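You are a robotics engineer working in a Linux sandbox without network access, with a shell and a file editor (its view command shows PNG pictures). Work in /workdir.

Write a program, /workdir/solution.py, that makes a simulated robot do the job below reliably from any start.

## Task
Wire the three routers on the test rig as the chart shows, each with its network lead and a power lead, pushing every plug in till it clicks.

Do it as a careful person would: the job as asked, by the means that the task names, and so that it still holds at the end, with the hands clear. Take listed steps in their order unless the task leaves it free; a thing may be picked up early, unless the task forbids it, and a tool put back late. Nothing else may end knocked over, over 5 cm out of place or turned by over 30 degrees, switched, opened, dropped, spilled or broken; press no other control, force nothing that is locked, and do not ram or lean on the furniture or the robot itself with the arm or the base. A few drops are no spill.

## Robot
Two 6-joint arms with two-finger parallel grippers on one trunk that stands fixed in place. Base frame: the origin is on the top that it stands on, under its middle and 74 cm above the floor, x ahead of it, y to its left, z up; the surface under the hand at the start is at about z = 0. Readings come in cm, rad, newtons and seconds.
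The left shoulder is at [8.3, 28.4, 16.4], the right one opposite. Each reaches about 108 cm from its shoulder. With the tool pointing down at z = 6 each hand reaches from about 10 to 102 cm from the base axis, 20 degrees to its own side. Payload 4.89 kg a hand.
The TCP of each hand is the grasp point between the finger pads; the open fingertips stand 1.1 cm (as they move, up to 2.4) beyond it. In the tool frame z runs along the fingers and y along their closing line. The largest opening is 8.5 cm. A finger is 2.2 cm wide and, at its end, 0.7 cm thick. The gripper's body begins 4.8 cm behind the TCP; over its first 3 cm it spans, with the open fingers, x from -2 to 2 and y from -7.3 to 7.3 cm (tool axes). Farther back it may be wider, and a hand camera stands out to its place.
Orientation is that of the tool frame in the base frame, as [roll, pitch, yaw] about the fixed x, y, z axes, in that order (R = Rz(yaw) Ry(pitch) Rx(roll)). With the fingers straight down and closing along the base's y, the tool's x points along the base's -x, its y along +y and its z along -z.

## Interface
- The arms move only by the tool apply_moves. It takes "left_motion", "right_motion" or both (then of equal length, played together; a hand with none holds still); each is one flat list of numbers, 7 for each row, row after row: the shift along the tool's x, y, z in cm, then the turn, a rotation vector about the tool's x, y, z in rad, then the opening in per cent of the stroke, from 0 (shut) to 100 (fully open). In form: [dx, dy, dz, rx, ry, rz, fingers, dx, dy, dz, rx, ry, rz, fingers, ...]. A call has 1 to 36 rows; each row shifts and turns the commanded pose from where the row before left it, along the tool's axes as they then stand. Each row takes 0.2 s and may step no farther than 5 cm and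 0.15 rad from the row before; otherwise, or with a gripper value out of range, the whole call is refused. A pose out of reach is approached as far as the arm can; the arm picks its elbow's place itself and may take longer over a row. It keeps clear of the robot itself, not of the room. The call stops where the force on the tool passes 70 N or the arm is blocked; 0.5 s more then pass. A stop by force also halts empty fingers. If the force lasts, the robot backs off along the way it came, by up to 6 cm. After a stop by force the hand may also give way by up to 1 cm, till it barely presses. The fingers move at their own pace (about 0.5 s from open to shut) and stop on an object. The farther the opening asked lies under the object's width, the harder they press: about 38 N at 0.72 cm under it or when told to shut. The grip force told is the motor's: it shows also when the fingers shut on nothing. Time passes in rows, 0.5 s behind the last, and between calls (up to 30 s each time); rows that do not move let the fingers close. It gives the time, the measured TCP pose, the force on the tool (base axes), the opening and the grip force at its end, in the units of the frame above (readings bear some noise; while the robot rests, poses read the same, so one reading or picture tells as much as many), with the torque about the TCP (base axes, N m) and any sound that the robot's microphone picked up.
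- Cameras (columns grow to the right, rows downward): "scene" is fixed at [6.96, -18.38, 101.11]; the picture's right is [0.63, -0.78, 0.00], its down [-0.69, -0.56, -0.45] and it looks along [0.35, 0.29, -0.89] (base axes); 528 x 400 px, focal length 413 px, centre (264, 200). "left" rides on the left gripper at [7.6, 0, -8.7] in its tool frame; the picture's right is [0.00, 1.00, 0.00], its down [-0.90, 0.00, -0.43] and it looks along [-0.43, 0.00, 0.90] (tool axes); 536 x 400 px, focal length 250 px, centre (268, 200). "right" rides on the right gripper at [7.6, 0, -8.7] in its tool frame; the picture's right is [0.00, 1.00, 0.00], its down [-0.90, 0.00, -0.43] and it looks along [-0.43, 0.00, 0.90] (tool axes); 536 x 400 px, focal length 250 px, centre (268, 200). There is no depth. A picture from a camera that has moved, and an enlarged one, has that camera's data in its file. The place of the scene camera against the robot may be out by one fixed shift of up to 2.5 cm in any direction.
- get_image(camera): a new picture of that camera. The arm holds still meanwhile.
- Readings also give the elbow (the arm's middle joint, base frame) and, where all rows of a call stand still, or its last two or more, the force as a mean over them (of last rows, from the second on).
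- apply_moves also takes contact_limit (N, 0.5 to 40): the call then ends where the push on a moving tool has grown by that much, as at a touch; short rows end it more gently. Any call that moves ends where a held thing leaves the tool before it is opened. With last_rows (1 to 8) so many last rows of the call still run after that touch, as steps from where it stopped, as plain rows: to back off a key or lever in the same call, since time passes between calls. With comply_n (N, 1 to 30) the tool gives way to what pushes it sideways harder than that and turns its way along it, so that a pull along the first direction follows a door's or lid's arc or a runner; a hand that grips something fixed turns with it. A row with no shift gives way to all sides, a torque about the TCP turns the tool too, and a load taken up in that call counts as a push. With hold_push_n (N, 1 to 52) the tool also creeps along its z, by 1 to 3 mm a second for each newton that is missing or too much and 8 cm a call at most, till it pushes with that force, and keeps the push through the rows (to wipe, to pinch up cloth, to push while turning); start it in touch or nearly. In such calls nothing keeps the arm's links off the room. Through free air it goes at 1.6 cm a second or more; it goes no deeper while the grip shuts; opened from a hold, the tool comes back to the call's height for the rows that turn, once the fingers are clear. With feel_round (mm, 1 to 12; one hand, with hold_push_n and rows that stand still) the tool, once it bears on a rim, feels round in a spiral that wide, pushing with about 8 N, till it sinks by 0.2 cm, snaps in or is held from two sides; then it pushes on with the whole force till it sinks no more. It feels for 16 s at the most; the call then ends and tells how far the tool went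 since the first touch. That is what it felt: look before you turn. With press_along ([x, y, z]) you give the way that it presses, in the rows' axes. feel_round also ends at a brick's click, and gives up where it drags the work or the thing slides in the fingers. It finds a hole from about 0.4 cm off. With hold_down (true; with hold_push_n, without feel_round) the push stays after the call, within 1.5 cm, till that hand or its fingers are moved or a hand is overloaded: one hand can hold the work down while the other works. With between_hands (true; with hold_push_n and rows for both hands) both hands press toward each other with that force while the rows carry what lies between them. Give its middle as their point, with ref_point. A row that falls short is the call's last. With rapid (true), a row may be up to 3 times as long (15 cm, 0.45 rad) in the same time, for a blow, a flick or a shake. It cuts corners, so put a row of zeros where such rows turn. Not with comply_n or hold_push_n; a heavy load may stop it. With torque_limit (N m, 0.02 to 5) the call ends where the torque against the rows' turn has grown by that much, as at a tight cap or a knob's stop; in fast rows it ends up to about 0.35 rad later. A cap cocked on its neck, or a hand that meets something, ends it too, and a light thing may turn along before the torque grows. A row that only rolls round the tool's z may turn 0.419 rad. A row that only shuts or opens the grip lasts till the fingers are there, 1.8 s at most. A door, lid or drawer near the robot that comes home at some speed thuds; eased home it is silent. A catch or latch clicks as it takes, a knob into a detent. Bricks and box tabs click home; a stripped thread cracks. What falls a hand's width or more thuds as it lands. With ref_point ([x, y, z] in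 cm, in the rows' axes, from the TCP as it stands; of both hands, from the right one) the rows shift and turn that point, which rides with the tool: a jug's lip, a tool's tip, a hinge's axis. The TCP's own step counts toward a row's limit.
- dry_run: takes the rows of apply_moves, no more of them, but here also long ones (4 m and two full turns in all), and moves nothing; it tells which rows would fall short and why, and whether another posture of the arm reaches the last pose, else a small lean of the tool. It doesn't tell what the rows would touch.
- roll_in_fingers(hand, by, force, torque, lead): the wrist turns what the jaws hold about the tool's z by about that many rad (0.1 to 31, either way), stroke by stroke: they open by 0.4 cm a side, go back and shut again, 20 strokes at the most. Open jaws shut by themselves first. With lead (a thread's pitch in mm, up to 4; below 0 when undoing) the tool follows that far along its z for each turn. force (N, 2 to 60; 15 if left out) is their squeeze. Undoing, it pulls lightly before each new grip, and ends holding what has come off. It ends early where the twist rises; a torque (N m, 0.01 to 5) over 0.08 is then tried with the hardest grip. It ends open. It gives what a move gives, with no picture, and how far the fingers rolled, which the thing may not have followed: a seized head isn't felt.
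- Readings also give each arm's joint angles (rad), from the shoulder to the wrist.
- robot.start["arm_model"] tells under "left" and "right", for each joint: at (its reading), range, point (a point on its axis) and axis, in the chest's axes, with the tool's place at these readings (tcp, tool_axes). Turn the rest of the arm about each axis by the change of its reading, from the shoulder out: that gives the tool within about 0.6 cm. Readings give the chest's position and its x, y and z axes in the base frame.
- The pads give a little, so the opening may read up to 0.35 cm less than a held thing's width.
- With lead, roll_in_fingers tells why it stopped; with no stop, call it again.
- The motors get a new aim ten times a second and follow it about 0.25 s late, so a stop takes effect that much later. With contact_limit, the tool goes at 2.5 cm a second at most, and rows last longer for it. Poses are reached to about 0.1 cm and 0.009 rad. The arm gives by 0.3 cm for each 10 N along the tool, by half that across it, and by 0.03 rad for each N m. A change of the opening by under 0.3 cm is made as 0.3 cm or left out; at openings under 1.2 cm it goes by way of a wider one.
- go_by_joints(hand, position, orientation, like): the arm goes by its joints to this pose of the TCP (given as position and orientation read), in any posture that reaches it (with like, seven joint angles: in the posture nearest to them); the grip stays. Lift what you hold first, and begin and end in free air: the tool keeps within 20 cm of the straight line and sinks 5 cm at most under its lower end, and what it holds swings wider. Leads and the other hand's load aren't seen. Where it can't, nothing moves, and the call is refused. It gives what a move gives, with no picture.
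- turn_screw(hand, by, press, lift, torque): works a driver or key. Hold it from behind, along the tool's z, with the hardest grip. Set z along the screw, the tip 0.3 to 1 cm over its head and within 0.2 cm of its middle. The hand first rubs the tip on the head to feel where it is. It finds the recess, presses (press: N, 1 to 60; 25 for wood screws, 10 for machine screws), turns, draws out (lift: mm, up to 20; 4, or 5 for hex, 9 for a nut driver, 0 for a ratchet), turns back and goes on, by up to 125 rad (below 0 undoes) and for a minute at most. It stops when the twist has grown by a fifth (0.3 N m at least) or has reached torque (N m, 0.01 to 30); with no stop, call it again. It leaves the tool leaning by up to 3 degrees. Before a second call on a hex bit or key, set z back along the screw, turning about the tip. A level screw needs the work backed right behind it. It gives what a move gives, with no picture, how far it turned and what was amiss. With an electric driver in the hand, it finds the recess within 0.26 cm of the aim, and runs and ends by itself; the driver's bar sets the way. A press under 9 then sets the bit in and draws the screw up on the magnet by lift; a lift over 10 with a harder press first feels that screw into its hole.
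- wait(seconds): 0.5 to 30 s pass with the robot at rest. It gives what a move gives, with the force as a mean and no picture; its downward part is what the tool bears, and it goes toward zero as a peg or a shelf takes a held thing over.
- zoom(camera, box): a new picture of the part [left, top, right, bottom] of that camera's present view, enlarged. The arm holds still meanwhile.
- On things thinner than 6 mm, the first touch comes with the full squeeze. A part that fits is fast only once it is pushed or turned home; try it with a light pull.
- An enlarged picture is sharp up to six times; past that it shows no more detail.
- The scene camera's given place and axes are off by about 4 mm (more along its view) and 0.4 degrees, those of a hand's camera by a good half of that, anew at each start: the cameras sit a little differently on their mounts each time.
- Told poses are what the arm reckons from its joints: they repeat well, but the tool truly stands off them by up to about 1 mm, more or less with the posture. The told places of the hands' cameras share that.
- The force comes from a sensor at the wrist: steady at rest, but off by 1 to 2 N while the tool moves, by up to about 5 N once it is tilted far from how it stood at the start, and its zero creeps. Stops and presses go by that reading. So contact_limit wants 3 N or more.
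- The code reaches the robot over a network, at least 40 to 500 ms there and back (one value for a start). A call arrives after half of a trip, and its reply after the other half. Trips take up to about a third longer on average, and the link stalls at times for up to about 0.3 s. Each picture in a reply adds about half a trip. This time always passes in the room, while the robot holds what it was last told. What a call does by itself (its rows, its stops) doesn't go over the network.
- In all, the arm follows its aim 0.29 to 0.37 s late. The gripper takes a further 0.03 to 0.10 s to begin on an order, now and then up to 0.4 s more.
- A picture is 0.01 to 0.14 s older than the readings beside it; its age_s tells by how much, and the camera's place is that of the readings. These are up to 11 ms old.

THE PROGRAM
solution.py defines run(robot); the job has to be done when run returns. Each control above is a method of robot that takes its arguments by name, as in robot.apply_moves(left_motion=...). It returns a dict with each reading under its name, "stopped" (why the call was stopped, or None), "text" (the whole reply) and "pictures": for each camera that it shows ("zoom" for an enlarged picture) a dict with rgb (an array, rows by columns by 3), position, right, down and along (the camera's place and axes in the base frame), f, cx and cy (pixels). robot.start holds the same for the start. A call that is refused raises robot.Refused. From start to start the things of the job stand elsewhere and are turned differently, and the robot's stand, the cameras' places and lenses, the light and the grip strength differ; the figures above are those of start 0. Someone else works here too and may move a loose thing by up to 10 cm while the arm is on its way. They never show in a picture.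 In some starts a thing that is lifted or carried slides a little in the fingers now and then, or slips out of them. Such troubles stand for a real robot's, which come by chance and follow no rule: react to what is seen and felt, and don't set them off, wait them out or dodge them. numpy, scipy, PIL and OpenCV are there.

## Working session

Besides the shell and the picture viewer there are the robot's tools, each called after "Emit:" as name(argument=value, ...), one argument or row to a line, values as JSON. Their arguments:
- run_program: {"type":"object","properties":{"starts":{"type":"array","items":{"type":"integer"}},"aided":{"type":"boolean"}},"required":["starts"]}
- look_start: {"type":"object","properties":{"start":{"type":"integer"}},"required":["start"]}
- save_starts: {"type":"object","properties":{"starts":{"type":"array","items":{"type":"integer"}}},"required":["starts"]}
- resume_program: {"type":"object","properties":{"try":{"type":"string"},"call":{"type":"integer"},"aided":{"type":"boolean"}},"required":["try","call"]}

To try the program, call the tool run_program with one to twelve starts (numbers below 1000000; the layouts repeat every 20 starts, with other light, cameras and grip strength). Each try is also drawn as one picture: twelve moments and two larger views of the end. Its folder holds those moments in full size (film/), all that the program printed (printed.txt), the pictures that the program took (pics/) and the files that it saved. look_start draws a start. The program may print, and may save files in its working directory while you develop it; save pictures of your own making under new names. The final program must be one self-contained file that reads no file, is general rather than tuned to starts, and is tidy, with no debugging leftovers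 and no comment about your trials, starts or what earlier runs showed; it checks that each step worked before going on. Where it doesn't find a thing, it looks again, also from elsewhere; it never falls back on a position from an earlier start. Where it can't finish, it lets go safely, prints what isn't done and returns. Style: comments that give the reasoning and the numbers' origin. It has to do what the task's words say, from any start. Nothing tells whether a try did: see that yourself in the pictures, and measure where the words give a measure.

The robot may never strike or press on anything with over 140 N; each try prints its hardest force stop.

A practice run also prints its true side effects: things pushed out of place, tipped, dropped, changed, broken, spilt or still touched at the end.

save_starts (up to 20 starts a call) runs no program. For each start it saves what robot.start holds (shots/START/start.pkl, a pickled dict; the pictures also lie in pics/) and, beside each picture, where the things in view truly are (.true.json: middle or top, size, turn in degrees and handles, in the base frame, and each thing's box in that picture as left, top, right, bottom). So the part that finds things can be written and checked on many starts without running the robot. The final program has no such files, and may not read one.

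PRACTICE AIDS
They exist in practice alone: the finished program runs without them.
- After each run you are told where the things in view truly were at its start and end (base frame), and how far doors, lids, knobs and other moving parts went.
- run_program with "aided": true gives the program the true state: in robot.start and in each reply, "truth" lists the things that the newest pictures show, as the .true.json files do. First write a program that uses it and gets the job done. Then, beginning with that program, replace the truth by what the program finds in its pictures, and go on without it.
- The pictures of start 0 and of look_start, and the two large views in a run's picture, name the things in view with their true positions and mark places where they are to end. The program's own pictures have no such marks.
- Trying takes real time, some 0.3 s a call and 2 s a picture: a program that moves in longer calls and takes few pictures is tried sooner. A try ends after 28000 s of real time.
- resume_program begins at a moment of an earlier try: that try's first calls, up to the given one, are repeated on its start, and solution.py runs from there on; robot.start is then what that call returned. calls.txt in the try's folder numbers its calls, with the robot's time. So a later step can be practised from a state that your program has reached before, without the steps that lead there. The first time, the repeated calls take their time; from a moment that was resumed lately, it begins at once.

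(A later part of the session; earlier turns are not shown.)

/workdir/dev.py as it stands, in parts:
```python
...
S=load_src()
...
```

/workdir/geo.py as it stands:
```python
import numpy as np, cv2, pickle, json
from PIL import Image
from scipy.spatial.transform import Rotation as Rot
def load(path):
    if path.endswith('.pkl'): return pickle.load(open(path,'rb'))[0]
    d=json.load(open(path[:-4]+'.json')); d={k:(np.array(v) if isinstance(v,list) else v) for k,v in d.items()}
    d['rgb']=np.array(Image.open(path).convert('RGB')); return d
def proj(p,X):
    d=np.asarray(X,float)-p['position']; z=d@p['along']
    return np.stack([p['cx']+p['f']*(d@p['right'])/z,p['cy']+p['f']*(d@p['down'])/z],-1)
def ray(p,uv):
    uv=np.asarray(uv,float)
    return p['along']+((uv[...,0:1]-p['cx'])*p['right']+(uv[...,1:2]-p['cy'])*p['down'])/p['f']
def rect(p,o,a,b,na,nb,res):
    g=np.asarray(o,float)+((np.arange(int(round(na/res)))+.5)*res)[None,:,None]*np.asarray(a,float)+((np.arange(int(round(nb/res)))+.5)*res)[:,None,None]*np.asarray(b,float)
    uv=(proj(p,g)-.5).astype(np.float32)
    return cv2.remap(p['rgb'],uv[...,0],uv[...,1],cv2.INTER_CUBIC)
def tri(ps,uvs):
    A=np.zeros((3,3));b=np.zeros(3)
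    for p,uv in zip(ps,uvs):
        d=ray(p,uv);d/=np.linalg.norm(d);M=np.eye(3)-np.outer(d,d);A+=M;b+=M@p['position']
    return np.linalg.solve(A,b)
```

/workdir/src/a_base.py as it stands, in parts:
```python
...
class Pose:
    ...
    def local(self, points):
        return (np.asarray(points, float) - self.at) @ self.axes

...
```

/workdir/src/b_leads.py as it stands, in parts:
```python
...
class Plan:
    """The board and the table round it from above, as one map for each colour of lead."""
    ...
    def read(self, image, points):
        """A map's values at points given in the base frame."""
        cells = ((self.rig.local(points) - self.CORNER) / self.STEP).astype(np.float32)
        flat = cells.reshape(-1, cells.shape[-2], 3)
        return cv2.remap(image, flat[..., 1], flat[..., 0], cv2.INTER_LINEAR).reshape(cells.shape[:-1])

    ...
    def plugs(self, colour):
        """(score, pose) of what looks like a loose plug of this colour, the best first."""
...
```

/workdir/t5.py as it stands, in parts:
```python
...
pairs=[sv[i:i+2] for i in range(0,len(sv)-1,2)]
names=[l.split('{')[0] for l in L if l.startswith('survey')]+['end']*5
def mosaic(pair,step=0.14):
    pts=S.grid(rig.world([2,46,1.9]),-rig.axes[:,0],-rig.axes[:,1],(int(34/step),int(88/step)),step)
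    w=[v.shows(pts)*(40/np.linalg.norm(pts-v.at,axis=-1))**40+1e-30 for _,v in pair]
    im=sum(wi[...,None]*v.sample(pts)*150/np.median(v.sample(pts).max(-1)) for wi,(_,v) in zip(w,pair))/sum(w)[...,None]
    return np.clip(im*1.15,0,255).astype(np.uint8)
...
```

```bash
cd /workdir && sed -n 1,380p src/d_job.py
```

```text
# ---------------------------------------------------------------- the job
# Leads nearest the boxes go first, so that no plug has to come out from under a finished loop.
# The loop to the black router would hang right across the last lead, so it is closed after it.
ORDER = ["white WAN", "switch 1", "switch 2", "switch 3", "black WAN", "cream WAN",
         "white 12V", "supply A", "supply B", "cream 12V", "supply C", "black 12V"]
PATIENCE, MOST_TRIES = 6, 18      # an end waits for the others after so many tries
CHECK_GAP = 4.3         # between tip and box, where the held plug shows against the board
CARRY_HEIGHT = 9.0      # of a held plug: above the plugs that are in, and their cords
GRIP_BEHIND = 0.45      # behind the body's middle, so the fingers stay off the box at the end
GRIP_DEPTH = 0.75       # only the fingers' thin ends fit between the plugs in the switch
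WRIST = 27.0            # above the TCP; it is the wrist that cannot come close to an arm's base
LEANS = (0.0, 0.1, 0.2, 0.3, 0.45, 0.6)
TOUCH = 4.0             # the moving force sensor is off by 2 N
SNAG = 6.0              # a plug that is home comes out again at about 8 N
CLICK, HARDEST = 17.0, 20.0     # a straight plug clicks by the first; the rig slides past the second
GIVE = 0.03             # of the arm, in cm for each newton
ENTERED = 0.22          # a tip that meets the box reads 0.15 deep, as the pads give


class Unfinished(Exception):
    """The job cannot go on."""


@dataclass(eq=False)
class End:
    """One end of a lead, named by the socket it is meant for."""
    socket: str
    colour: str
    cord: float
    other: "End" = None
    seen: Pose = None       # where its plug lay when last seen
    found: bool = False     # did it show in the latest survey?
    stirred: bool = False   # has its lead been handled since then?
    plugged: bool = False
    tries: int = 0
    balks: int = 0          # times running that its plug was not found or could not be taken
    shifts: int = 0         # times that it was moved for another plug's sake

    @property
    def kind(self):
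        return kind_of(self.colour)

    def loop_depth(self):
        """How far out from the boxes the finished lead will hang, taken as half an ellipse."""
        span = SOCKETS[self.socket] - SOCKETS[self.other.socket]
        return BODY_HALF_LENGTH + RELIEF_END + np.sqrt(2 * (self.cord / np.pi) ** 2 - span ** 2 / 4)


def grip_on(plug, lean, follow=0.0):
    """The hand's pose that holds this plug; it follows the plug's roll by the given share.

    Leaning fingers stay higher, for their low corner. On a plug that stands on an edge they go
    lower, so that the pads square it up instead of sliding off.
    """
    depth = GRIP_DEPTH + 0.4 * abs(plug.roll) - max(0.0, FINGER_HALF_WIDTH * np.sin(lean) - 0.25)
    tips = Pose(np.array([-GRIP_BEHIND, 0.0, PLUG_HEIGHT / 2 - depth]), 0.0, lean)
    return Pose(plug.at, plug.yaw, plug.pitch, follow * plug.roll) * tips * Pose(FINGER_TIP * UP)


class Job:
    def __init__(self, robot):
        self.left, self.right = self.hands = Hand(robot, "left"), Hand(robot, "right")
        self.active = self.left
        self.rig = self.plan = None
        self.poor_pinches = []
        ends = {}
        for colour, cord, *sockets in CHART:
            first, second = (End(socket, colour, cord) for socket in sockets)
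            first.other, second.other = second, first
            ends.update({first.socket: first, second.socket: second})
        self.ends = [ends[socket] for socket in ORDER]

    # ------------------------------------------------------------ getting ready
    def other(self, hand):
        return self.right if hand is self.left else self.left

    def take(self, hand):
        """Clear the way for this hand."""
        self.other(hand).park()
        self.active = hand
        return hand

    def find_rig(self):
        views = []
        for hand, x, y in ((self.left, 31, 8), (self.right, 31, -14), (self.left, 38, 28),
                           (self.right, 38, -32), (self.left, 22, 0), (self.right, 45, -5)):
            self.take(hand).travel(Pose(np.array([x, y, 26.0]), 0.0, 0.45))
            views.append(hand.look())
            self.rig, routers = rough_rig(views)
            if routers == 3 or (routers == 2 and len(views) >= 4):
                return
        raise Unfinished("the rig was not found")

    def calibrate(self, hand):
        """Find how the camera really sits on the hand, from the sockets seen from six sides."""
        self.take(hand)
        for along in (4.0 + 4.0 * hand.sign, 14.0, -4.0):
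            views = []
            for yaw, lean, back, above in ((0, 0.65, 10, 9), (0.75, 0.3, 8, 8), (0, 0, 3, 8),
                                           (-0.75, 0.3, 8, 8), (0, 0.35, 9, 9), (0, 0, 9, 7.5)):
                at = np.array([0, along, SOCKET_HEIGHT + above]) - back * heading(yaw)
                hand.move(self.rig * Pose(at, yaw, lean))
                views.append(hand.look())
            rig = self.rig
            for names, reach in ((NETWORK_SOCKETS, 1.2), (NETWORK_SOCKETS, 0.6), (SOCKETS, 0.3)):
                rig, mount, agreeing = fit_rig(views, rig, names, reach, hand.mount)
            log(hand.side, agreeing, rig.at, np.degrees(rig.yaw), mount[:3], mount[3:] * 1000)
            if agreeing >= 28:
                self.rig, hand.mount = rig, mount
                return
        raise Unfinished("the sockets could not be made out")

    def get_ready(self):
        for hand in self.hands:
            hand.move(hand.pose.raised(hand.parked.at[2]))
        self.left.park()
        self.find_rig()
        for hand in self.hands[::-1]:
            self.calibrate(hand)

    # ------------------------------------------------------------ keeping track of the plugs
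    def look_down(self, variant):
        """Map the board, each hand looking down on its half; variants look from elsewhere."""
        back, aside, height = ((8, 19, 28), (12, 27, 30), (5, 15, 24))[variant % 3]
        views = []
        for hand in (self.active, self.other(self.active)):
            hand.opening = STROKE
            hand.travel(self.rig * Pose(np.array([-back, hand.sign * aside, height]), 0.0, -0.25))
            views.append(hand.look())
        fixtures = [seated_pose(self.rig, end.socket).world(corners((-1.6, 1.6), 1.0, 0.9))
                    for end in self.ends if end.plugged]
        fixtures += [hand.base + np.vstack([ring(z, 10.5, 10.5) for z in (0, 15)])[:, ::-1]
                     for hand in self.hands]
        self.plan = Plan(views, self.rig, fixtures)

    def survey(self, variant=0):
        """Find the loose plugs, and the rig again if it has been moved."""
        for _ in range(3):
            self.look_down(variant)
            board = self.plan.board()
            log("board", board.at, board.yaw * 100)
            if np.linalg.norm(board.at) < 0.7 and abs(board.yaw) < 0.02:
                break
            self.rig = self.rig * board
            for end in self.ends:
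                end.stirred = True
        for colour in COLOURS:
            self.identify([end for end in self.ends if end.colour == colour and not end.plugged])

    def joined(self, colour, cord, plugs):
        """Which of these plugs does a cord lead to which?"""
        links = np.zeros((len(plugs), len(plugs)), bool)
        for i, plug in enumerate(plugs):
            path, _ = self.plan.trace(colour, plug, cord + 1.5)
            for j, other in enumerate(plugs):
                last = other.local(path[-8:])
                arrives = np.hypot(last[:, 0] + RELIEF_END + 1, last[:, 1]).min() < 0.8
                if i != j and arrives and last[-1, 0] > last[0, 0] + 3:
                    links[i, j] = links[j, i] = True
        return links

    def identify(self, ends):
        """Share the plugs that show among the loose ends of one colour, in the likeliest way."""
        if not ends:
            return
        found = self.plan.plugs(ends[0].colour)[:len(ends) + 1]
        plugs = [pose for _, pose in found]
        slots = max(len(found) + 1, len(ends))      # those past the plugs stand for "not seen"
        cost = np.full((len(ends), slots), 3.0)
        for (k, end), (j, (score, plug)) in itertools.product(enumerate(ends), enumerate(found)):
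            cost[k, j] = 4 * (1.2 - score)
            if end.seen is None:    # of like leads, the one nearest the boxes is begun first
                turn = min(ORDER.index(end.socket), ORDER.index(end.other.socket))
                cost[k, j] += 0.004 * (turn - len(ORDER) / 2) * self.rig.local(plug.at)[0]
            else:
                moved = (np.log1p(distance(plug.at, end.seen.at) / 1.5)
                         + 0.5 * abs(wrapped(plug.yaw - end.seen.yaw)))
                cost[k, j] += (0.3 if end.stirred else 0.8) * moved
            if not self.within_cord(end, plug.at, end.cord + RELIEF_END + 1.0):
                cost[k, j] += 10
        choices = np.array(list(itertools.permutations(range(slots), len(ends))))
        totals = cost[np.arange(len(ends)), choices].sum(axis=1)
        if len(ends) > 2 or (len(ends) == 2 and ends[0].other is not ends[1]):
            links = np.zeros((slots, slots))
            links[:len(plugs), :len(plugs)] = self.joined(ends[0].colour, ends[0].cord, plugs)
            for a, b in itertools.combinations(range(len(ends)), 2):
                totals += (-3 if ends[a].other is ends[b] else 3) * links[choices[:, a], choices[:, b]]
        for end, j in zip(ends, choices[totals.argmin()]):
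            end.found = j < len(plugs)
            if end.found:
                end.seen, end.stirred = plugs[j], False
        for end in ends:    # the plug farther left goes to the socket farther left
            other = end.other
            if end.found and other in ends and other.found and (
                    (SOCKETS[end.socket] - SOCKETS[other.socket])
                    * (self.rig.local(end.seen.at) - self.rig.local(other.seen.at))[1] < 0):
                end.seen, other.seen = other.seen, end.seen

    # ------------------------------------------------------------ choosing places and grips
    def before_socket(self, end, held, gap):
        """The hand's pose that sets the held plug's tip this far before its socket."""
        at = np.array([-gap - end.kind.tip, SOCKETS[end.socket], SOCKET_HEIGHT])
        return self.rig * Pose(at) * held.inverse()

    def way(self, start, goal):
        """Out from under the boxes' fronts, then up, over and down.

        It goes forward before it goes sideways, as an arm cannot pass close by its own base.
        """
        back = max(0.0, self.rig.local(start.at)[0] + 5.0)
        clear = start.shifted(0.3 * UP - back * self.rig.axes[:, 0])
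        height = CARRY_HEIGHT + FINGER_TIP
        up, over = clear.raised(height), goal.raised(height)
        at = np.array([max(up.at[0], over.at[0]), 0.7 * up.at[1] + 0.3 * over.at[1], height])
        return [clear, up, Pose(at, (up.yaw + over.yaw) / 2, (up.pitch + over.pitch) / 2), over, goal]

    def shortfall(self, hand, points):
        """By how much a hand lacks easy reach: it needs 24 cm from its base, 31 from the other."""
        own, other = (distance(points[..., :2], h.base[:2]) for h in (hand, self.other(hand)))
        return np.maximum(np.maximum(25.5 - own, 32.0 - other), 0)

    def anchor(self, end):
        """Where the cord leaves this end's plug once that is home."""
        return seated_pose(self.rig, end.socket).world([-RELIEF_END, 0, 0])

    def within_cord(self, end, points, length):
        """Which points a piece of cord this long reaches from the other end, if that is in."""
        return (distance(points, self.anchor(end.other)) < length) | (not end.other.plugged)

    def spot_costs(self, end, points, yaws, crowding):
        """How poor these places are for this end's plug to lie and be picked up from."""
        covered = np.mean([self.plan.read(crowding, (points + x * heading(yaws))[None])[0]
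                           for x in (-1.5, 0, 1.5)], axis=0)
        socket = socket_at(self.rig, end.socket)
        out_of_reach = np.min([self.shortfall(hand, points) + 0.5 * self.shortfall(hand, socket)
                               for hand in self.hands], axis=0)
        cramped = np.maximum(self.rig.local(points)[:, 0] + 8.0, beyond_board(self.rig, points) + 2.0)
        return 12 * covered + 0.5 * out_of_reach + 0.5 * np.maximum(cramped, 0)

    def choose(self, end, leans, route):
        """A hand, the plug's pose and the least lean that take it along a route; or None.

        Leaning takes the wrist away from the arm's base. A plug that points at the robot can be
        approached by turning the wrist either way.
        """
        yaw = wrapped(end.seen.yaw)
        yaws = [yaw] + [yaw - 2 * np.pi * np.sign(yaw)] * int(abs(yaw) > 2.0)
        leftward = end.seen.at[1] + socket_at(self.rig, end.socket)[1] > 0
        for hand in self.hands if leftward else self.hands[::-1]:
            for lean, yaw in itertools.product(leans, yaws):
                plug = Pose(end.seen.at, yaw, end.seen.pitch)
                grip = grip_on(plug, lean)
                if self.shortfall(hand, grip.world(WRIST * UP)) > 5:
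                    continue
                # The close look may put the plug a little nearer to the base.
                nearer = grip.shifted(0.7 * unit(hand.base - grip.at))
                if self.take(hand).reaches(grip.raised(TRAVEL_HEIGHT), nearer,
                                           *route(grip, grip.inverse() * plug)):
                    return hand, plug, lean
        return None

    # ------------------------------------------------------------ moving a plug
    def look_closely(self, hand, end, plug, lean):
        """The plug's exact pose, from one side and from above it; None if it is not there."""
        hover = grip_on(plug, lean).shifted(7.0 * UP).raised(11.0)
        side = plug.axes[:, 1] * np.sign(plug.axes[:, 1] @ (plug.at - hand.base))
        if self.rig.local(plug.at + 9.0 * side)[0] > 2.0:     # the chart stands behind the boxes
            side = 0.6 * side
        silhouettes = []
        for pose in (hover.shifted(9.0 * side).raised(TRAVEL_HEIGHT), hover):
            if not hand.move(hand.pose.raised(pose.at[2]), pose) and pose is hover:
                hand.unwind()
                return None
            silhouettes.insert(0, Silhouette(hand.look(plug.at, 2.5), self.rig, end.colour, plug))
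        closer, score = lying_pose(silhouettes, plug)
        _, reversed_score = lying_pose(silhouettes, Pose(plug.at, plug.yaw + np.pi))
        share = min(silhouette.share(closer) for silhouette in silhouettes)
        log("close", end.socket, hand.side, lean, plug.at, plug.yaw, "->", closer.at, closer.yaw, closer.pitch, "roll", closer.roll, "score", score, reversed_score, share)
        return closer if score > reversed_score - 0.3 and share > 0.5 else None

    def grip(self, hand, end, plug, grip):
        """Come down on a plug and shut the fingers. Returns its pose in the hand, or None."""
        end.stirred = end.other.stirred = True
        if hand.move(grip.shifted(2.0 * UP), contact_limit=TOUCH):
            if hand.move(grip.shifted(0.5 * UP), shift=0.4, contact_limit=TOUCH):
                hand.move(grip, shift=0.25, contact_limit=TOUCH)
        log("down", hand.pose.at - grip.at, hand.force, hand.stopped)
        if distance(hand.pose.at, grip.at) < 0.3:
            hand.open_to(0.0)
            log("grip", hand.width, hand.force)
            if self.holds(hand, end):
                held = hand.pose.inverse() * plug
                return Pose(held.at * [1, 0, 1], 0.0, held.pitch)
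        self.let_go(hand, max(hand.width, end.kind.width) + 0.6)
        return None

    def pick(self, hand, end, plug, lean):
        """Look closely, then grip. Returns the plug's pose in the hand, or None."""
        hand.opening = end.kind.width + 1.1
        closer = self.look_closely(hand, end, plug, lean)
        if closer is None:
            end.balks += 1
            return None
        end.seen = closer
        # The plug's slope or roll may take the wrist out of reach; the hand then leans otherwise.
        grips = (grip_on(closer, lean + more, follow)
                 for follow in (0.4, 0.2, 0.0) for more in (0.0, 0.12, -0.12, 0.24, 0.36))
        grip = next((g for g in grips if hand.reaches(g.shifted(2.0 * UP), g)), None)
        log("chosen", grip and grip.pitch, grip and grip.roll)
        held = grip and self.grip(hand, end, closer, grip)
        # With something in the fingers' way, another look would not help.
        end.balks = 0 if held else end.balks + 2
        if held:    # off the board, whose push would otherwise be taken for a snag as it ends
            hand.move(hand.pose.shifted(0.3 * UP))
        return held

    @staticmethod
    def let_go(hand, opening):
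        hand.open_to(min(opening, STROKE))
        hand.move(hand.pose.raised(TRAVEL_HEIGHT - 4), contact_limit=SNAG)

    @staticmethod
    def holds(hand, end):
        return abs(hand.width - end.kind.width) < 0.17

    def carry(self, hand, end, held, goal):
        """Take the held plug to a pose. If its cord catches, put it back and return False."""
        start = hand.pose
        if hand.move(*self.way(start, goal), contact_limit=SNAG):
            return True
        log("CARRY ended", hand.stopped, hand.width, hand.force, self.rig.local(hand.pose.at), hand.pose.yaw)
        if self.holds(hand, end) and distance(hand.pose.at[:2], goal.at[:2]) > 1.0:
            end.balks += 1
            hand.move(start.raised(hand.pose.at[2]), contact_limit=SNAG)
        self.set_down(hand, end, held)
        return False

    def lay_down(self, hand, end, held, wanted=None, insistence=0.05):
        """Set the held plug on a free part of the board: as wanted, or else before its socket."""
        wanted = wanted or self.rig * Pose(np.array([-10.0, SOCKETS[end.socket], LYING_HEIGHT]))
        spots = grid(self.rig.world([-22.5, -36.0, LYING_HEIGHT]), *self.rig.axes.T[:2],
                     (29, 145), 0.5).reshape(-1, 3)
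        points = np.repeat(spots, 3, axis=0)
        yaws = np.tile(np.linspace(wanted.yaw, hand.pose.yaw, 3), len(spots))
        wrists = points + WRIST * np.sin(held.pitch) * heading(yaws)
        costs = (self.spot_costs(end, points, yaws, self.plan.crowding())
                 + insistence * (distance(points, wanted.at) + 5 * np.abs(yaws - wanted.yaw))
                 + self.shortfall(hand, wrists) + 100 * ~self.within_cord(end, points, end.cord - 2.0))
        for _ in range(10):
            best = costs.argmin()
            goal = (Pose(points[best], yaws[best]) * held.inverse()).shifted(1.0 * UP)
            if hand.reaches(*self.way(hand.pose, goal)):
                log("lay down at", self.rig.local(points[best]), yaws[best], costs.min())
                if not self.carry(hand, end, held, goal):
                    return
                break
            costs[(distance(points, points[best]) < 4) & (yaws == yaws[best])] += 10
        self.set_down(hand, end, held)

    def set_down(self, hand, end, held):
        """Lower the plug where it is, till it touches, and only then let go."""
        if self.holds(hand, end):
            plug = hand.pose * held
            drop = plug.at[2] - lying_height(self.rig, plug.at) + 0.1
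            hand.move(hand.pose.shifted(-drop * UP), shift=0.3, contact_limit=TOUCH)
        end.seen = hand.pose * held
        self.let_go(hand, end.kind.width + 1.0)

    # ------------------------------------------------------------ making room beforehand
    def pull_needed(self, end):
        """How far a plug must be drawn after its lead till a slightly leaning hand reaches it."""
        pulls = np.arange(0.0, 25.0, 0.5)
        along = unit(end.other.seen.at - end.seen.at)
        lack = np.min([self.shortfall(hand, end.seen.at + np.outer(pulls + wrist, along))
                       for hand in self.hands for wrist in (0.0, 6.0)], axis=0)
        return pulls[lack.argmin()]

    def hauls(self, first):
```

```bash
cd /workdir && sed -n 380,720p src/d_job.py
```

```text
    def hauls(self, first):
        """A plug too near an arm's base is drawn out by the other plug, while that is loose."""
        if first.other.plugged or not (first.found and first.other.found):
            return
        # Plugging the first end in may draw the second along by itself; the bend takes 3 cm.
        drawn = distance(self.anchor(first), first.other.seen.at) - first.cord - RELIEF_END + 3.0
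        length = first.cord + 2 * RELIEF_END
        for stuck, pull in ((first, self.pull_needed(first)),
                            (first.other, self.pull_needed(first.other) - max(drawn, 0.0))):
            handle = stuck.other
            at = stuck.seen.at + (length + pull) * unit(handle.seen.at - stuck.seen.at)
            at = self.rig.world(np.clip(self.rig.local(at), [-22.5, -36.0, LYING_HEIGHT],
                                        [-8.5, 36.0, LYING_HEIGHT]))
            if pull > 3.5 and distance(at, stuck.seen.at) > length + 2.5:
                yield handle, Pose(at, bearing(at - stuck.seen.at)), 1.2

    def clearances(self, first):
        """A plug that would hook this lead's loop from below is moved out beyond it first."""
        if first.other.plugged:
            return
        depth = first.loop_depth()
        closed = max(self.ends.index(first), self.ends.index(first.other))
        for end in self.ends[closed + 1:]:
            if end.plugged or not end.found:
                continue
            x, y, _ = self.rig.local(end.seen.at)
            crosses = any((SOCKETS[leg.socket] - y) * (SOCKETS[leg.socket] - SOCKETS[end.socket]) < 0
                          for leg in (first, first.other))
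            if crosses and x > 1.0 - depth:
                yield from self.hauls(end)
                at = self.rig.world([-depth - 3.5, y, LYING_HEIGHT])
                yield end, Pose(at, end.seen.yaw), 0.4

    def make_room(self, first):
        """Move one plug for the sake of what is to come; False if there is no need or no way."""
        for end, wanted, insistence in itertools.chain(self.clearances(first), self.hauls(first)):
            if end.shifts >= 4:
                continue
            choice = self.choose(end, LEANS[:5], lambda grip, held: self.way(grip, wanted * held.inverse()))
            log("make room", end.socket, self.rig.local(wanted.at), wanted.yaw, bool(choice))
            if choice:
                end.shifts += 1
                hand, plug, lean = choice
                held = self.pick(hand, end, plug, lean)
                if held:
                    self.lay_down(hand, end, held, wanted, insistence)
                return True
        return False

    # ------------------------------------------------------------ towing a plug by its cord
    def cord_of(self, end):
        """Points along the cord, from this end on, and how plainly each shows."""
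        if end.found:
            return self.plan.trace(end.colour, end.seen, end.cord - 3.0)
        other = end.other
        if not (other.plugged or other.found):
            return np.zeros((0, 3)), np.zeros(0)
        start = seated_pose(self.rig, other.socket) if other.plugged else other.seen
        path, shown = self.plan.trace(end.colour, start, end.cord - 1.0)
        return path[::-1], shown[::-1]

    def tows(self, end):
        """Ways to tow a plug to a better place, the best first: hand, pinch and where to pull to."""
        path, shown = self.cord_of(end)
        if len(path) == 0:
            return []
        crowding = self.plan.crowding(spared=path[:1] + np.vstack(
            [np.outer([6, 3], path[0] - path[1]), path - path[0]]))
        plug = path[0] + RELIEF_END * unit(path[0] - path[2])
        turns, pulls = (a.ravel() for a in np.meshgrid(np.arange(-1.2, 1.3, 0.3), np.arange(5, 22, 2)))
        finger_room = np.array([(x, y * side, 0) for x in np.linspace(-2.4, 2.4, 9)
                                for y in (0.7, 1.0, 1.3, 1.6) for side in (-1, 1)])
        ways = []
        for i in range(3, len(path) - 10, 2):
            pinch = Pose(path[i], bearing(path[i - 2] - path[i + 2]))
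            if (shown[i - 2:i + 3].mean() < 0.4 or self.rig.local(pinch.at)[0] > -5.0
                    or beyond_board(self.rig, pinch.at) > -0.5):
                continue
            yaws = pinch.yaw + turns
            goals = pinch.at - pulls[:, None] * heading(yaws)
            # The plug trails after the fingers as on a string.
            trail = unit(plug - goals)
            spots = goals + distance(plug, pinch.at) * trail
            costs = (self.spot_costs(end, spots, bearing(trail), crowding)
                     + 0.03 * pulls + 0.4 * np.abs(turns) + 0.02 * i
                     + 20 * self.plan.clutter(pinch.world(finger_room)[None]).mean()
                     + 2 * (shown[:i] < 0.15).mean() * end.found
                     + 3 * sum(distance(pinch.at, at) < 2.5 for at in self.poor_pinches)
                     + 100 * ((self.rig.local(goals)[:, 0] > -6.0) | (beyond_board(self.rig, goals) > 0))
                     + 100 * ~self.within_cord(end, goals, end.cord - 0.7 * i - 2.0))
            for hand in self.hands:
                total = costs + self.shortfall(hand, pinch.at) + self.shortfall(hand, goals)
                k = total.argmin()
                ways.append((total[k], hand, pinch, Pose(goals[k], yaws[k])))
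        return [way[1:] for way in sorted(ways, key=lambda way: way[0]) if way[0] < 50]

    def tow(self, end):
        """Draw a plug out by its cord: it lies too near an arm's base, or under another cord."""
        for hand, pinch, goal in self.tows(end)[:8]:
            half_turns = np.pi * np.round(pinch.yaw / np.pi)    # a cord is the same either way round
            down = Pose(np.r_[pinch.at[:2], BOARD_TOP + FINGER_TIP], pinch.yaw - half_turns)
            there = Pose(np.r_[goal.at[:2], down.at[2]], goal.yaw - half_turns)
            lifted = [pose.shifted(2.5 * UP) for pose in (down, there)]    # over lying plugs
            if self.take(hand).reaches(down.raised(TRAVEL_HEIGHT), down, *lifted):
                break
        else:
            end.balks = 0       # the plug itself is tried again
            return
        log("TOW", end.socket, hand.side, self.rig.local(down.at), down.yaw, "->", self.rig.local(there.at), there.yaw)
        hand.opening = 1.9
        if hand.travel(down.raised(11.5)) and hand.move(down.shifted(0.7 * UP), contact_limit=TOUCH):
            hand.move(down.shifted(0.05 * UP), shift=0.15, contact_limit=TOUCH)
            hand.open_to(0.0)
        log("  pinch", hand.pose.at - down.at, hand.width, hand.force)
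        start, towed = hand.pose, False
        if 0.1 < hand.width < 0.45:     # one cord, squeezed, and no more
            end.stirred = end.other.stirred = True
            towed = hand.move(*lifted, there.shifted(0.6 * UP), contact_limit=SNAG)
            log("  towed", hand.pose.at - there.at, hand.width, hand.force, hand.stopped)
            if end.seen is not None:
                end.seen = end.seen.shifted(0.8 * (hand.pose.at - start.at) * [1, 1, 0])
            end.balks = 0
        if not towed:
            self.poor_pinches.append(pinch.at)
        self.let_go(hand, max(hand.width, 0.6) + 1.0)

    # ------------------------------------------------------------ plugging in
    def measure_held(self, hand, end, held, tip_ahead):
        near = hand.pose * held
        silhouette = Silhouette(hand.look(near.at, 3.0), self.rig, end.colour, near, dimmest=0.8)
        return held_pose(silhouette, held, tip_ahead)

    @staticmethod
    def can_go_home(held):
        """Held like this, would the plug be home before the fingers meet the box?"""
        seated = Pose(np.array([-BODY_HALF_LENGTH, 0.0, 0.0])) * held.inverse()
        edge = seated.world([[FINGER_HALF_WIDTH, 0, z - FINGER_TIP] for z in (0.0, 3.6)])
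        return edge[:, 0].max() < -0.05 and seated.pitch < 0.42

    def find_socket(self, hand, name):
        """Correct the rig's place by this socket or, if it is too dark, by the nearest spare one."""
        spare = min((s for s in SOCKETS if s not in ORDER), key=lambda s: abs(SOCKETS[s] - SOCKETS[name]))
        for socket in (name, spare):
            view = hand.look(socket_at(self.rig, socket), 3.5)
            for reach in (0.4, 0.8):
                pixel = socket_pixel(view, self.rig, socket, reach)
                if pixel is not None:
                    ray = view.axes @ np.r_[(pixel - view.centre) / view.f, 1.0]
                    seen = view.at + ray * (SOCKET_HEIGHT - view.at[2]) / ray[2]
                    log("socket", socket, seen - socket_at(self.rig, socket))
                    self.rig = self.rig.shifted(seen - socket_at(self.rig, socket))
                    return True
            log("SOCKET not seen", socket)
        return False

    def depth(self, hand, end, held):
        """How far the held plug's tip is beyond the front of the box."""
        return self.rig.local((hand.pose * held).world([end.kind.tip, 0, 0]))[0]

    def nudge(self, hand, forward):
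        """Push on, and give way to a load from the side, on which a plug would bind."""
        _, *aside = hand.force @ self.rig.axes
        by = [forward] + [GIVE / 2 * beyond_noise(load, 2.5) for load in aside]
        hand.play(hand.rows([hand.pose.shifted(self.rig.axes @ by)]))

    def push_home(self, hand, end, held):
        """Raise the push in small steps till the plug clicks.

        A plug that is 2 degrees out of line wedges, so one that resists is rocked up and down
        about its nose rather than pushed harder.
        """
        nose = held * Pose(np.array([end.kind.tip - 0.4, 0.0, 0.0]))
        tilts = [0.04, -0.08, 0.12, -0.16, 0.08]
        start = self.depth(hand, end, held)
        for _ in range(30):
            push, depth = -hand.force @ self.rig.axes[:, 0], self.depth(hand, end, held)
            if (hand.snapped or not self.holds(hand, end) or depth > start + 1.4
                    or (push > 13 and depth < ENTERED) or (push > HARDEST and not tilts)):
                break
            if push > CLICK and tilts:
                rocked = hand.pose * nose * Pose(np.zeros(3), 0.0, tilts.pop(0)) * nose.inverse()
                hand.play(hand.rows([rocked], turn=0.02))
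            else:
                self.nudge(hand, 0.25 if push < 8 else 0.1)
            log("  push", self.depth(hand, end, held), hand.force, hand.pose.pitch, hand.snapped)
        # Ease off, or the arm would spring forward when it lets go.
        self.nudge(hand, GIVE * (hand.force @ self.rig.axes[:, 0]))
        return hand.snapped

    def release(self, hand, end):
        """Let go of a plug in its socket; the switch leaves less room between its plugs."""
        self.let_go(hand, end.kind.width + (0.4 if "switch" in end.socket else 0.7))

    def insert(self, hand, end, gripped):
        """Carry the held plug to its socket and plug it in; failing that, lay it down again."""
        held, tip_ahead = gripped, None
        if not self.carry(hand, end, held, self.before_socket(end, held, CHECK_GAP)):
            return
        for attempt in range(3):
            if not self.holds(hand, end):
                break
            held = self.measure_held(hand, end, gripped, tip_ahead)
            if not (self.can_go_home(held)
                    and hand.move(self.before_socket(end, held, 2.0), contact_limit=SNAG)):
                log("BADLY held or stopped", hand.stopped)
                break
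            # A socket that does not show has been moved, unless a new survey has borne it out.
            if not self.find_socket(hand, end.socket) and end.tries < 2:
                break
            for gap in (1.1, 0.5):
                hand.move(self.before_socket(end, held, gap), contact_limit=TOUCH)
            hand.snapped = False
            hand.move(self.before_socket(end, held, BODY_HALF_LENGTH - end.kind.tip), shift=0.1,
                      contact_limit=11.0)
            touched = self.depth(hand, end, held)
            log("entry", touched, hand.force, self.rig.local((hand.pose * held).world([end.kind.tip, 0, 0])) - [0, SOCKETS[end.socket], SOCKET_HEIGHT], hand.width)
            if attempt > 0 and touched < ENTERED and self.holds(hand, end):
                hand.play(hand.still(3), hold_push_n=12, feel_round=6, press_along=[-1, 0, 0])
                log("FELT", self.depth(hand, end, held), hand.force, hand.snapped, hand.stopped)
            if self.push_home(hand, end, held):
                log("PLUGGED", end.socket, self.depth(hand, end, held), hand.force)
                self.release(hand, end)
                end.plugged = True
                return
            log("NO CLICK")
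            if touched < -0.05:     # the tip met the box early, so it stands out farther than it looked
                tip_ahead = gripped.local(held.world([end.kind.tip, 0, 0]))[0] - touched + 0.15
            hand.move(self.before_socket(end, held, 0.5), shift=0.3)
            hand.move(self.before_socket(end, held, CHECK_GAP), contact_limit=SNAG)
        if self.holds(hand, end):
            self.lay_down(hand, end, held)
        else:
            self.set_down(hand, end, held)

    def inspect(self, end):
        """See that a plug is still home, as a later lead may have tugged at it."""
        seated = seated_pose(self.rig, end.socket)
        hand = self.take(self.left if seated.at[1] > 0 else self.right)
        hand.opening = STROKE
        hand.travel(self.rig * Pose(np.array([-4.0, SOCKETS[end.socket], 14.0]), 0.0, -0.2))
        view = hand.look(seated.at, 3.0)
        silhouette = Silhouette(view, self.rig, end.colour, seated, dimmest=0.8)
        plug = max((seated.shifted(-out * self.rig.axes[:, 0]) for out in np.arange(-0.3, 1.3, 0.05)),
                   key=silhouette.score)
        log("inspect", end.socket, seated.local(plug.at)[0], silhouette.score(plug), silhouette.score(seated), silhouette.share(plug))
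        if silhouette.share(plug) < 0.5:
            end.plugged = socket_pixel(view, self.rig, end.socket, 0.4) is None
        elif seated.local(plug.at)[0] < -0.3:     # the last 0.4 cm is the click
            hand.opening = end.kind.width + 0.5
            hand.travel(grip_on(plug, 0.0).raised(12.0))
            held = self.grip(hand, end, plug, grip_on(plug, 0.0))
            if held:
                hand.snapped = False
                self.push_home(hand, end, held)
                self.release(hand, end)

    # ------------------------------------------------------------ one step after another
    def advance(self, end):
        """Look the board over and do the next thing that brings this end nearer its socket."""
        self.survey(end.tries if end.balks else 0)
        log("survey", end.socket, end.tries, end.balks, {e.socket: (*self.rig.local(e.seen.at)[:2].round(1).tolist(), round(np.degrees(e.seen.yaw))) if e.found else None for e in self.ends if not e.plugged})
        if self.make_room(end):
            return
        end.tries += 1
        if not end.found and not end.balks:
            end.balks = 1
            return

        def to_socket(grip, held):
            return [*self.way(grip, self.before_socket(end, held, CHECK_GAP)),
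                    self.before_socket(end, held, -2.0)]

        # A grip that does not get to the socket serves to lay the plug where a better one does.
        choice = end.found and end.balks < 2 and (self.choose(end, LEANS[:4], to_socket)
                                                  or self.choose(end, LEANS, lambda grip, held: []))
        if not choice:
            self.tow(end)
            return
        hand, plug, lean = choice
        held = self.pick(hand, end, plug, lean)
        if held and self.can_go_home(held) and hand.reaches(*to_socket(hand.pose, held)):
            self.insert(hand, end, held)
        elif held:
            self.lay_down(hand, end, held)

    def waiting(self):
        return [end for end in self.ends if not end.plugged and end.tries < MOST_TRIES]

    def wire(self):
        while self.waiting():
            while self.waiting():
                self.advance(min(self.waiting(), key=lambda end: end.tries // PATIENCE))
            self.survey()
            for end in sorted(self.ends, key=lambda end: SOCKETS[end.socket]):
                if end.plugged:
                    self.inspect(end)

    def withdraw(self):
        """Set down whatever is still held, and take both hands clear."""
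        for hand in (self.active, self.other(self.active)):
            if hand.opening == 0:
                low = BOARD_TOP + FINGER_TIP + PLUG_HEIGHT - GRIP_DEPTH
                hand.move(hand.pose.shifted((low - hand.pose.at[2]) * UP), shift=0.3, contact_limit=TOUCH)
                self.let_go(hand, hand.width + 0.7)
            hand.park()


def log(*things):
    def short(t):
        if isinstance(t, (float, np.floating)):
            return f"{t:.2f}"
        if isinstance(t, np.ndarray) or (isinstance(t, list) and t and isinstance(t[0], float)):
            return "[" + " ".join(f"{v:.2f}" for v in t) + "]"
        return str(t)
    with open('log.txt', 'a') as file:
        print(*map(short, things), file=file)


def run(robot):
    job = Job(robot)
    try:
        job.get_ready()
        job.wire()
    except (Unfinished, robot.Refused) as trouble:
        print("Stopped early:", trouble)
    job.withdraw()
    loose = [end.socket for end in job.ends if not end.plugged]
    print("Not plugged in: " + ", ".join(loose) if loose else "All twelve plugs are home.")
```

```bash
cd /workdir && ls && cat replay.py && cat t5.py && cat odd.sh brief.sh && ls -d */031* 031* tries/* 2>/dev/null | head -30
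```

```text
__pycache__
ba0.pkl
ba0.py
brief.sh
build.sh
dev.py
geo.py
lib0.py
mont.py
odd.sh
old_d_job_017.py
pics
pk.py
replay.py
resume_head.py
runs
sheet.py
shots
solution.py
src
src_019
start0
t1.py
t10.py
t11.py
t2.py
t3.py
t4.py
t5.py
t6.py
t7.py
t8.py
t9.py
view
# yields the close looks, held looks, socket looks of a run
from dev import *
import re
num=lambda t:[float(x) for x in re.findall(r'-?\d+\.\d+',t)]
def events(run):
    P=f'runs/{run}/'
    Z=sorted(glob.glob(P+'pics/*_zoom.png'),key=lambda f:int(f.split('/')[-1].split('_')[0])); k=0; M={}; out=[]
    for l in open((glob.glob(P+'log.txt')+[P+'printed.txt'])[0]):
        w=l.split()
        if re.match(r'(left|right) \d+ \[',l):
            n=num(l); M[w[0]]=np.array(n[4:10])*[1,1,1,.001,.001,.001]; rig=S.Pose(np.array(n[:3]),np.radians(n[3]))
        elif l.startswith('close'):
            side=w[3]; n=num(l); name=' '.join(w[1:3]); lean=n[0]
            col=[c for c,_,a,b in S.CHART if name in(a,b)][0]
            guess=S.Pose(np.array(n[1:4]),n[4]); closer=S.Pose(np.array(n[5:8]),n[8],n[9],n[10] if 'roll' in l else 0.)
            out.append(dict(t='close',run=run,name=name,col=col,side=side,lean=lean,guess=guess,closer=closer,files=(Z[k+1],Z[k]),mount=M[side],rig=rig)); k+=2
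        elif l.startswith('down'):
            off=np.array(num(l)[:3]); g=S.grip_on(closer,lean).shifted(off); h=g.inverse()*closer; exp=S.Pose(h.at*[1,0,1],0.,h.pitch)
        elif l.startswith('   raw held'):
            out.append(dict(t='held',run=run,name=name,col=col,side=side,lean=lean,exp=exp,raw=np.array(num(l)),file=Z[k],mount=M[side],rig=rig,res=None)); k+=1; last=out[-1]
        elif l.startswith('socket') or l.startswith('SOCKET'):
            nm=' '.join(w[1:3]) if l.startswith('socket') else ' '.join(w[3:5])
            out.append(dict(t='socket',run=run,name=nm,ok=l.startswith('socket'),file=Z[k],mount=M[side],rig=rig,col=col)); k+=1
            if l.startswith('socket'): rig=rig.shifted(np.array(num(l)[:3]))
        elif l.startswith('entry'): last['entry']=num(l)[:4]
        elif l.startswith('PLUGGED'): last['res']=num(l)
        elif l.startswith('inspect'):
            nm=' '.join(w[1:3]); sd='left' if S.seated_pose(rig,nm).at[1]>0 else 'right'
            out.append(dict(t='inspect',run=run,name=nm,col=[c for c,_,a,b in S.CHART if nm in(a,b)][0],file=Z[k],mount=M[sd],rig=rig)); k+=1
    assert k==len(Z),(k,len(Z))
    return out
# mosaic of each survey of a run: python t5.py RUN out first last cols
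from dev import *
import re
run,out=sys.argv[1],sys.argv[2]; a,b=int(sys.argv[3]),int(sys.argv[4]); cols=int(sys.argv[5]) if len(sys.argv)>5 else 3
P=f'runs/{run}/'
L=open((glob.glob(P+'log.txt')+[P+'printed.txt'])[0]).read().splitlines()
num=lambda t:[float(x) for x in re.findall(r'-?\d+\.\d+',t)]
M={}
for l in L:
    if re.match(r'(left|right) \d+ \[',l):
        n=num(l); M[l.split()[0]]=np.array(n[4:10])*[1,1,1,.001,.001,.001]; rig=S.Pose(np.array(n[:3]),np.radians(n[3]))
fs=sorted([f for f in glob.glob(P+'pics/*.png') if 'zoom' not in f and 'scene' not in f],key=lambda f:int(f.split('/')[-1].split('_')[0]))
vs=[(f,view(f,M[f.split('_')[-1][:-4]])) for f in fs]
vs=[(f,v) for f,v in vs if v.hand_pose.pitch<-0.15 or True]
sv=[(f,v) for f,v in vs if v.hand_pose.pitch<-0.2 and v.hand_pose.at[2]>20]
pairs=[sv[i:i+2] for i in range(0,len(sv)-1,2)]
names=[l.split('{')[0] for l in L if l.startswith('survey')]+['end']*5
def mosaic(pair,step=0.14):
    pts=S.grid(rig.world([2,46,1.9]),-rig.axes[:,0],-rig.axes[:,1],(int(34/step),int(88/step)),step)
    w=[v.shows(pts)*(40/np.linalg.norm(pts-v.at,axis=-1))**40+1e-30 for _,v in pair]
    im=sum(wi[...,None]*v.sample(pts)*150/np.median(v.sample(pts).max(-1)) for wi,(_,v) in zip(w,pair))/sum(w)[...,None]
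    return np.clip(im*1.15,0,255).astype(np.uint8)
if __name__=='__main__':
    ims=[]
    for k in range(a,min(b,len(pairs))):
        im=mosaic(pairs[k]); cv2.putText(im,f'{k} {names[k]} '+pairs[k][0][0].split('/')[-1],(4,232),0,.45,(255,255,255),1); ims.append(im)
    save(out,tile(ims,cols)); print(len(pairs))
for d in runs/$1_start*; do r=$(basename $d); echo "== $r $(grep -c '^survey' $d/log.txt) surveys; $(tail -1 $d/printed.txt)"; sh brief.sh $r ${2:-150} | grep  'UNWIND\|TOW\|CARRY\|NO CLICK\|SOCKET\|BADLY\|FELT\|roll -\?0.[1-9]'; grep '^down' $d/log.txt | awk '$4+0>0.3' | cut -c1-70; grep '^grip' $d/log.txt | awk '$2<1.1||$2>1.6||($2>1.3&&$2<1.4)'; grep 'raw held' $d/log.txt | tr -d '[]' | awk '$3>.25||$3<-.25||$5>.15||$5<-.15||$6>.15||$6<-.1'; grep '^inspect' $d/log.txt | awk '$4<-.2'; done
# brief log of a run
grep -v '^chosen\|^  push\|^board\|^down\|^grip\|^socket\|^inspect\|^entry' $(ls runs/$1/log.txt runs/$1/printed.txt 2>/dev/null | head -1) | sed "s/'white /'w/g; s/'black /'b/g; s/'cream /'c/g; s/'supply /'s/g; s/'switch /'sw/g; s/'//g; s/, /,/g; s/: /:/g" | cut -c1-${2:-230}
runs/031_start33
runs/031_start37
runs/031_start38
runs/031_start39
runs/031_start40
runs/031_start43
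runs/031_start46
runs/031_start47
runs/031_start48
runs/031_start49
```

```bash
cd /workdir && cat dev.py && sh brief.sh 031_start33 260 | tail -32
```

```text
import sys, glob, json, numpy as np, cv2, pickle
from PIL import Image
import geo
def load_src(parts=None):
    g={}
    src=''.join(open(f).read() for f in sorted(glob.glob('/workdir/src/[a-y]_*.py')))
    import types
    m=types.ModuleType('sol'); sys.modules['sol']=m
    exec(compile(src,'solution','exec'),m.__dict__)
    return m
S=load_src()
def view(path,mount=None,opening=8.5):
    p=geo.load(path)
    # hand pose from the told camera
    C=np.column_stack([p['right'],p['down'],p['along']])
    Ct=np.column_stack([[0,1,0],[-.9028,0,-.43],[-.43,0,.9028]])
    T=C@Ct.T; at=p['position']-T@[7.55,0,-8.69]
    u,_,vt=np.linalg.svd(T); T=u@vt
    return S.View(p,S.Pose.of(at,T@S.DOWN),opening,np.zeros(6) if mount is None else np.array(mount))
def save(name,im):
    im=np.asarray(im)
    if im.dtype!=np.uint8: im=np.clip(im*(255 if im.max()<=1.5 else 1),0,255).astype(np.uint8)
    Image.fromarray(im).save('/workdir/view/'+name+'.png')
def tile(ims,cols):
    ims=[np.dstack([i]*3) if i.ndim==2 else i for i in ims]
    H=max(i.shape[0] for i in ims);W=max(i.shape[1] for i in ims)
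    ims=[np.pad(i,((0,H-i.shape[0]+2),(0,W-i.shape[1]+2),(0,0))) for i in ims]
    while len(ims)%cols: ims.append(np.zeros_like(ims[0]))
    return np.vstack([np.hstack(ims[i:i+cols]) for i in range(0,len(ims),cols)])
np.set_printoptions(precision=2,suppress=True,linewidth=170)
def overlay(sil,pose,col=(255,0,255),base=None):
    im=np.clip(sil.view.rgb*1.3,0,255).astype(np.uint8).copy() if base is None else base
    for part in (sil.kind.body,sil.kind.relief,sil.kind.nose):
        cv2.polylines(im,[S.outline(sil.view,pose.world(part))],True,col,1,cv2.LINE_AA,4)
    return im
def smap(sil):
    return np.dstack([np.clip(128+127*sil.plastic,0,255)]*3).astype(np.uint8).copy()
def crop(im,sil,pose,r=130):
    u,v=sil.view.project(pose.at).astype(int); im=np.pad(im,((r+200,r+200),(r+200,r+200),(0,0)))
    return im[v+200:v+200+2*r,u+200+r//3:u+200+2*r-r//3][::-1,::-1]
survey cream 12V 0 0 {c12V:(-22.2,-24.4,-90),sC:(-22.4,28.1,90),b12V:(-19.2,29.0,95)}
make room supply C [-22.41 36.00 2.00] 1.58 True
close supply C left 0.10 [17.13 15.16 2.00] 1.57 -> [17.11 15.20 2.00] 1.59 0.00 roll 0.00 score 11.60 8.20 0.89
lay down at [-22.00 35.00 2.00] 1.58 2.57
survey cream 12V 0 0 {c12V:(-22.2,-17.4,-90),sC:(-21.9,34.8,90),b12V:(-19.2,29.0,95)}
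close cream 12V right 0.45 [17.67 -30.26 2.00] -1.57 -> [17.47 -30.23 1.93] -1.57 0.00 roll 0.00 score 11.88 8.47 0.91
lay down at [-9.00 -34.50 2.00] -1.56 0.46
survey cream 12V 1 0 {c12V:(-9.4,-34.9,-90),sC:(-19.4,16.0,105),b12V:(-19.2,29.0,95)}
make room supply C [-22.50 32.06 2.00] 1.77 True
close supply C right 0.30 [20.23 3.08 2.00] 1.83 -> [20.22 3.11 2.00] 1.79 0.00 roll 0.00 score 12.55 9.80 0.92
lay down at [-22.50 32.00 2.00] 1.77 0.41
survey cream 12V 1 0 {c12V:(-14.6,-19.7,-80),sC:(-22.4,31.8,100),b12V:(-19.1,28.7,95)}
close cream 12V right 0.45 [25.32 -32.59 2.00] -1.40 -> [25.17 -32.46 1.96] -1.41 0.00 roll 0.00 score 11.16 8.00 0.95
lay down at [-8.50 -23.00 2.00] -1.41 0.98
survey cream 12V 2 0 {c12V:(-8.5,-23.2,-80),sC:(-21.6,27.3,100),b12V:(-15.0,1.6,105)}
close cream 12V right 0.00 [31.48 -35.98 2.00] -1.40 -> [31.43 -35.99 1.90] -1.40 0.00 roll 0.00 score 11.25 8.09 0.89
   raw held [0.00 0.04 0.00 0.00]
PLUGGED cream 12V 0.99 [-1.20 -0.30 -2.70]
survey supply C 0 0 {sC:(-19.1,9.8,95),b12V:(-15.1,1.4,105)}
close supply C right 0.00 [20.60 -3.09 2.00] 1.66 -> [20.63 -3.13 2.00] 1.63 0.00 roll 0.00 score 12.40 9.06 0.91
   raw held [0.00 0.06 0.00 0.00]
PLUGGED supply C 0.92 [-1.00 4.40 -2.00]
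survey black 12V 0 0 {b12V:(-15.2,1.9,105)}
close black 12V right 0.00 [24.60 -10.97 2.00] 1.83 -> [24.74 -10.93 2.16] 1.85 0.00 roll 0.40 score 6.14 5.85 0.55
survey black 12V 1 2 {b12V:(-19.2,28.7,95)}
TOW black 12V left [-18.90 24.26 3.80] -1.48 -> [-18.51 19.28 3.80] -1.48
  pinch [0.02 -0.03 0.03] 0.23 [-0.10 0.50 0.70]
  towed [-0.01 0.04 0.61] 0.23 [0.00 0.70 0.80] None
survey black 12V 2 0 {b12V:(-18.8,23.9,95)}
close black 12V right 0.00 [20.82 10.98 2.00] 1.66 -> [20.70 10.95 1.98] 1.63 0.00 roll 0.00 score 12.31 8.99 0.90
   raw held [0.04 0.04 0.00 0.01]
PLUGGED black 12V 0.97 [-3.60 -0.40 -1.50]
```

```bash
cd /workdir && cat > t12.py <<'EOF'
# plugs found in the surveys of a run: python t12.py RUN first last colour
import sys
sys.argv=[sys.argv[0],sys.argv[1],'x',sys.argv[2],sys.argv[3],'3',sys.argv[4]]
exec(open('t5.py').read().split("if __name__")[0])
col=sys.argv[6]
for k in range(a,min(b,len(pairs))):
    plan=S.Plan([v for _,v in pairs[k]],rig,[])
    print(k,names[k],[(round(s,2),*rig.local(p.at)[:2].round(1).tolist(),round(np.degrees(p.yaw))) for s,p in plan.plugs(col)])
EOF
python t12.py 031_start33 15 26 black
```

```text
15 survey cream 12V 0 0  [(1.38, -22.4, 28.1, 90), (1.35, -22.2, -24.4, -90), (1.33, -19.2, 29.0, 95), (1.09, -15.2, 2.6, 105), (1.05, -30.5, 48.3, -155), (1.04, -31.1, -35.5, -145), (1.03, -1.6, 25.7, 5), (0.97, -31.6, -23.3, 105), (0.97, -1.7, -15.4, -5), (0.89, -26.9, -28.8, -80), (0.87, -1.6, -12.0, -5), (0.73, -1.6, 14.2, 5), (0.56, -1.6, 17.0, 5)]
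16 survey cream 12V 0 0  [(1.36, -22.1, 35.1, 90), (1.34, -19.2, 29.0, 95), (1.32, -22.4, -17.4, -90), (1.14, -15.0, 2.0, 105), (1.03, -1.6, 25.7, 5), (1.01, -31.3, -35.5, -145), (0.94, -1.7, -15.4, -5), (0.94, -31.8, -24.7, -105), (0.87, -27.1, -27.9, -70), (0.86, -1.6, -12.0, -5), (0.73, -1.6, 14.0, 10)]
17 survey cream 12V 1 0  [(1.35, -19.2, 29.0, 95), (1.24, -9.4, -34.9, -90), (1.16, -19.4, 15.8, 105), (1.09, -15.1, 2.2, 105), (1.05, -1.6, 25.7, 5), (1.03, -31.1, -35.5, -145), (0.97, -1.7, -15.4, -5), (0.93, -31.7, -23.3, 105), (0.87, -27.1, -28.0, -75), (0.82, -1.6, -12.0, -5), (0.77, -17.6, 10.4, -65), (0.75, -1.6, 14.2, 0), (0.55, -1.6, 17.0, 10)]
18 survey cream 12V 1 0  [(1.34, -14.6, -19.9, -80), (1.34, -22.4, 31.8, 100), (1.34, -19.2, 28.8, 95), (1.08, -15.0, 1.4, 105), (1.03, -1.6, 25.7, 5), (1.02, -31.3, -35.5, -145), (0.97, -1.7, -15.4, -5), (0.91, -31.8, -24.7, -105), (0.9, -1.6, -12.0, -5), (0.88, -27.1, -27.7, -70), (0.73, -1.6, 14.2, -5), (0.58, -1.6, 16.9, 10)]
19 survey cream 12V 2 0  [(1.34, -21.6, 27.3, 100), (1.31, -8.5, -23.2, -80), (1.3, -19.1, 28.7, 95), (1.21, -15.0, 1.6, 105), (1.09, -14.1, -1.6, -75), (1.04, -31.1, -35.5, -145), (1.02, -1.6, 25.7, 5), (0.95, -1.7, -15.4, -5), (0.95, -31.6, -23.3, 105), (0.89, -27.1, -27.7, -70), (0.83, -1.6, -12.0, -5), (0.78, -17.3, 8.0, 100), (0.73, -1.6, 14.2, 0), (0.65, -16.8, 5.5, -85), (0.61, -10.7, -11.2, -65), (0.6, -18.0, 11.6, 100), (0.58, -12.3, -4.8, -65), (0.55, -1.6, 17.0, 5)]
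20 survey supply C 0 0  [(1.34, -19.2, 28.8, 95), (1.31, -18.9, 9.7, 95), (1.08, -15.1, 1.4, 105), (1.03, -1.6, 25.7, 5), (1.02, -31.1, -35.5, -145), (0.96, -31.4, -23.3, 100), (0.96, -1.7, -15.3, 0), (0.86, -27.1, -27.7, -70), (0.81, -1.6, -11.8, -5), (0.66, -1.6, 14.2, 10), (0.64, -14.3, -1.3, -75)]
21 survey black 12V 0 0  [(1.34, -19.2, 28.8, 95), (1.1, -31.1, 48.2, -160), (1.08, -15.0, 1.6, 105), (1.02, -1.6, 25.7, 5), (1.02, -1.6, -18.8, 0), (1.01, -31.1, -35.5, -145), (0.97, -1.7, -15.4, -5), (0.96, -31.6, -23.3, 105), (0.86, -27.4, -26.6, 100), (0.79, -1.6, -12.0, -5), (0.7, -1.6, 14.2, 0), (0.58, -1.6, 17.0, 5)]
22 survey black 12V 1 2  [(1.3, -19.2, 28.7, 95), (1.22, -37.0, 11.2, 85), (0.93, -30.3, -24.0, 65), (0.93, -29.7, -34.3, 25), (0.9, -1.6, -18.3, 0), (0.9, -15.2, 1.9, -90), (0.83, -1.6, -35.5, 0), (0.8, -1.6, 25.0, 5), (0.78, -1.6, 16.4, 5), (0.77, -27.1, -29.1, -80), (0.74, -31.3, -26.3, -130), (0.62, -1.6, -14.8, -5)]
23 survey black 12V 2 0  [(1.32, -18.8, 23.9, 95), (1.03, -1.6, 25.7, 5), (0.99, -31.4, -35.5, -150), (0.96, -1.7, -15.3, 0), (0.96, -1.6, -18.8, 0), (0.93, -31.6, -23.3, 100), (0.86, -27.1, -28.0, -75), (0.81, -1.6, -12.0, -5), (0.73, -1.6, 14.2, 5)]
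24 end [(1.06, -1.6, -18.8, 0), (1.03, -1.6, 25.7, 5), (1.01, -31.1, -35.5, -145), (0.95, -1.7, -15.4, 0), (0.92, -31.3, -25.1, -170), (0.85, -27.1, -27.7, -70), (0.79, -1.6, -12.0, -5), (0.67, -1.6, 14.0, 10)]
```

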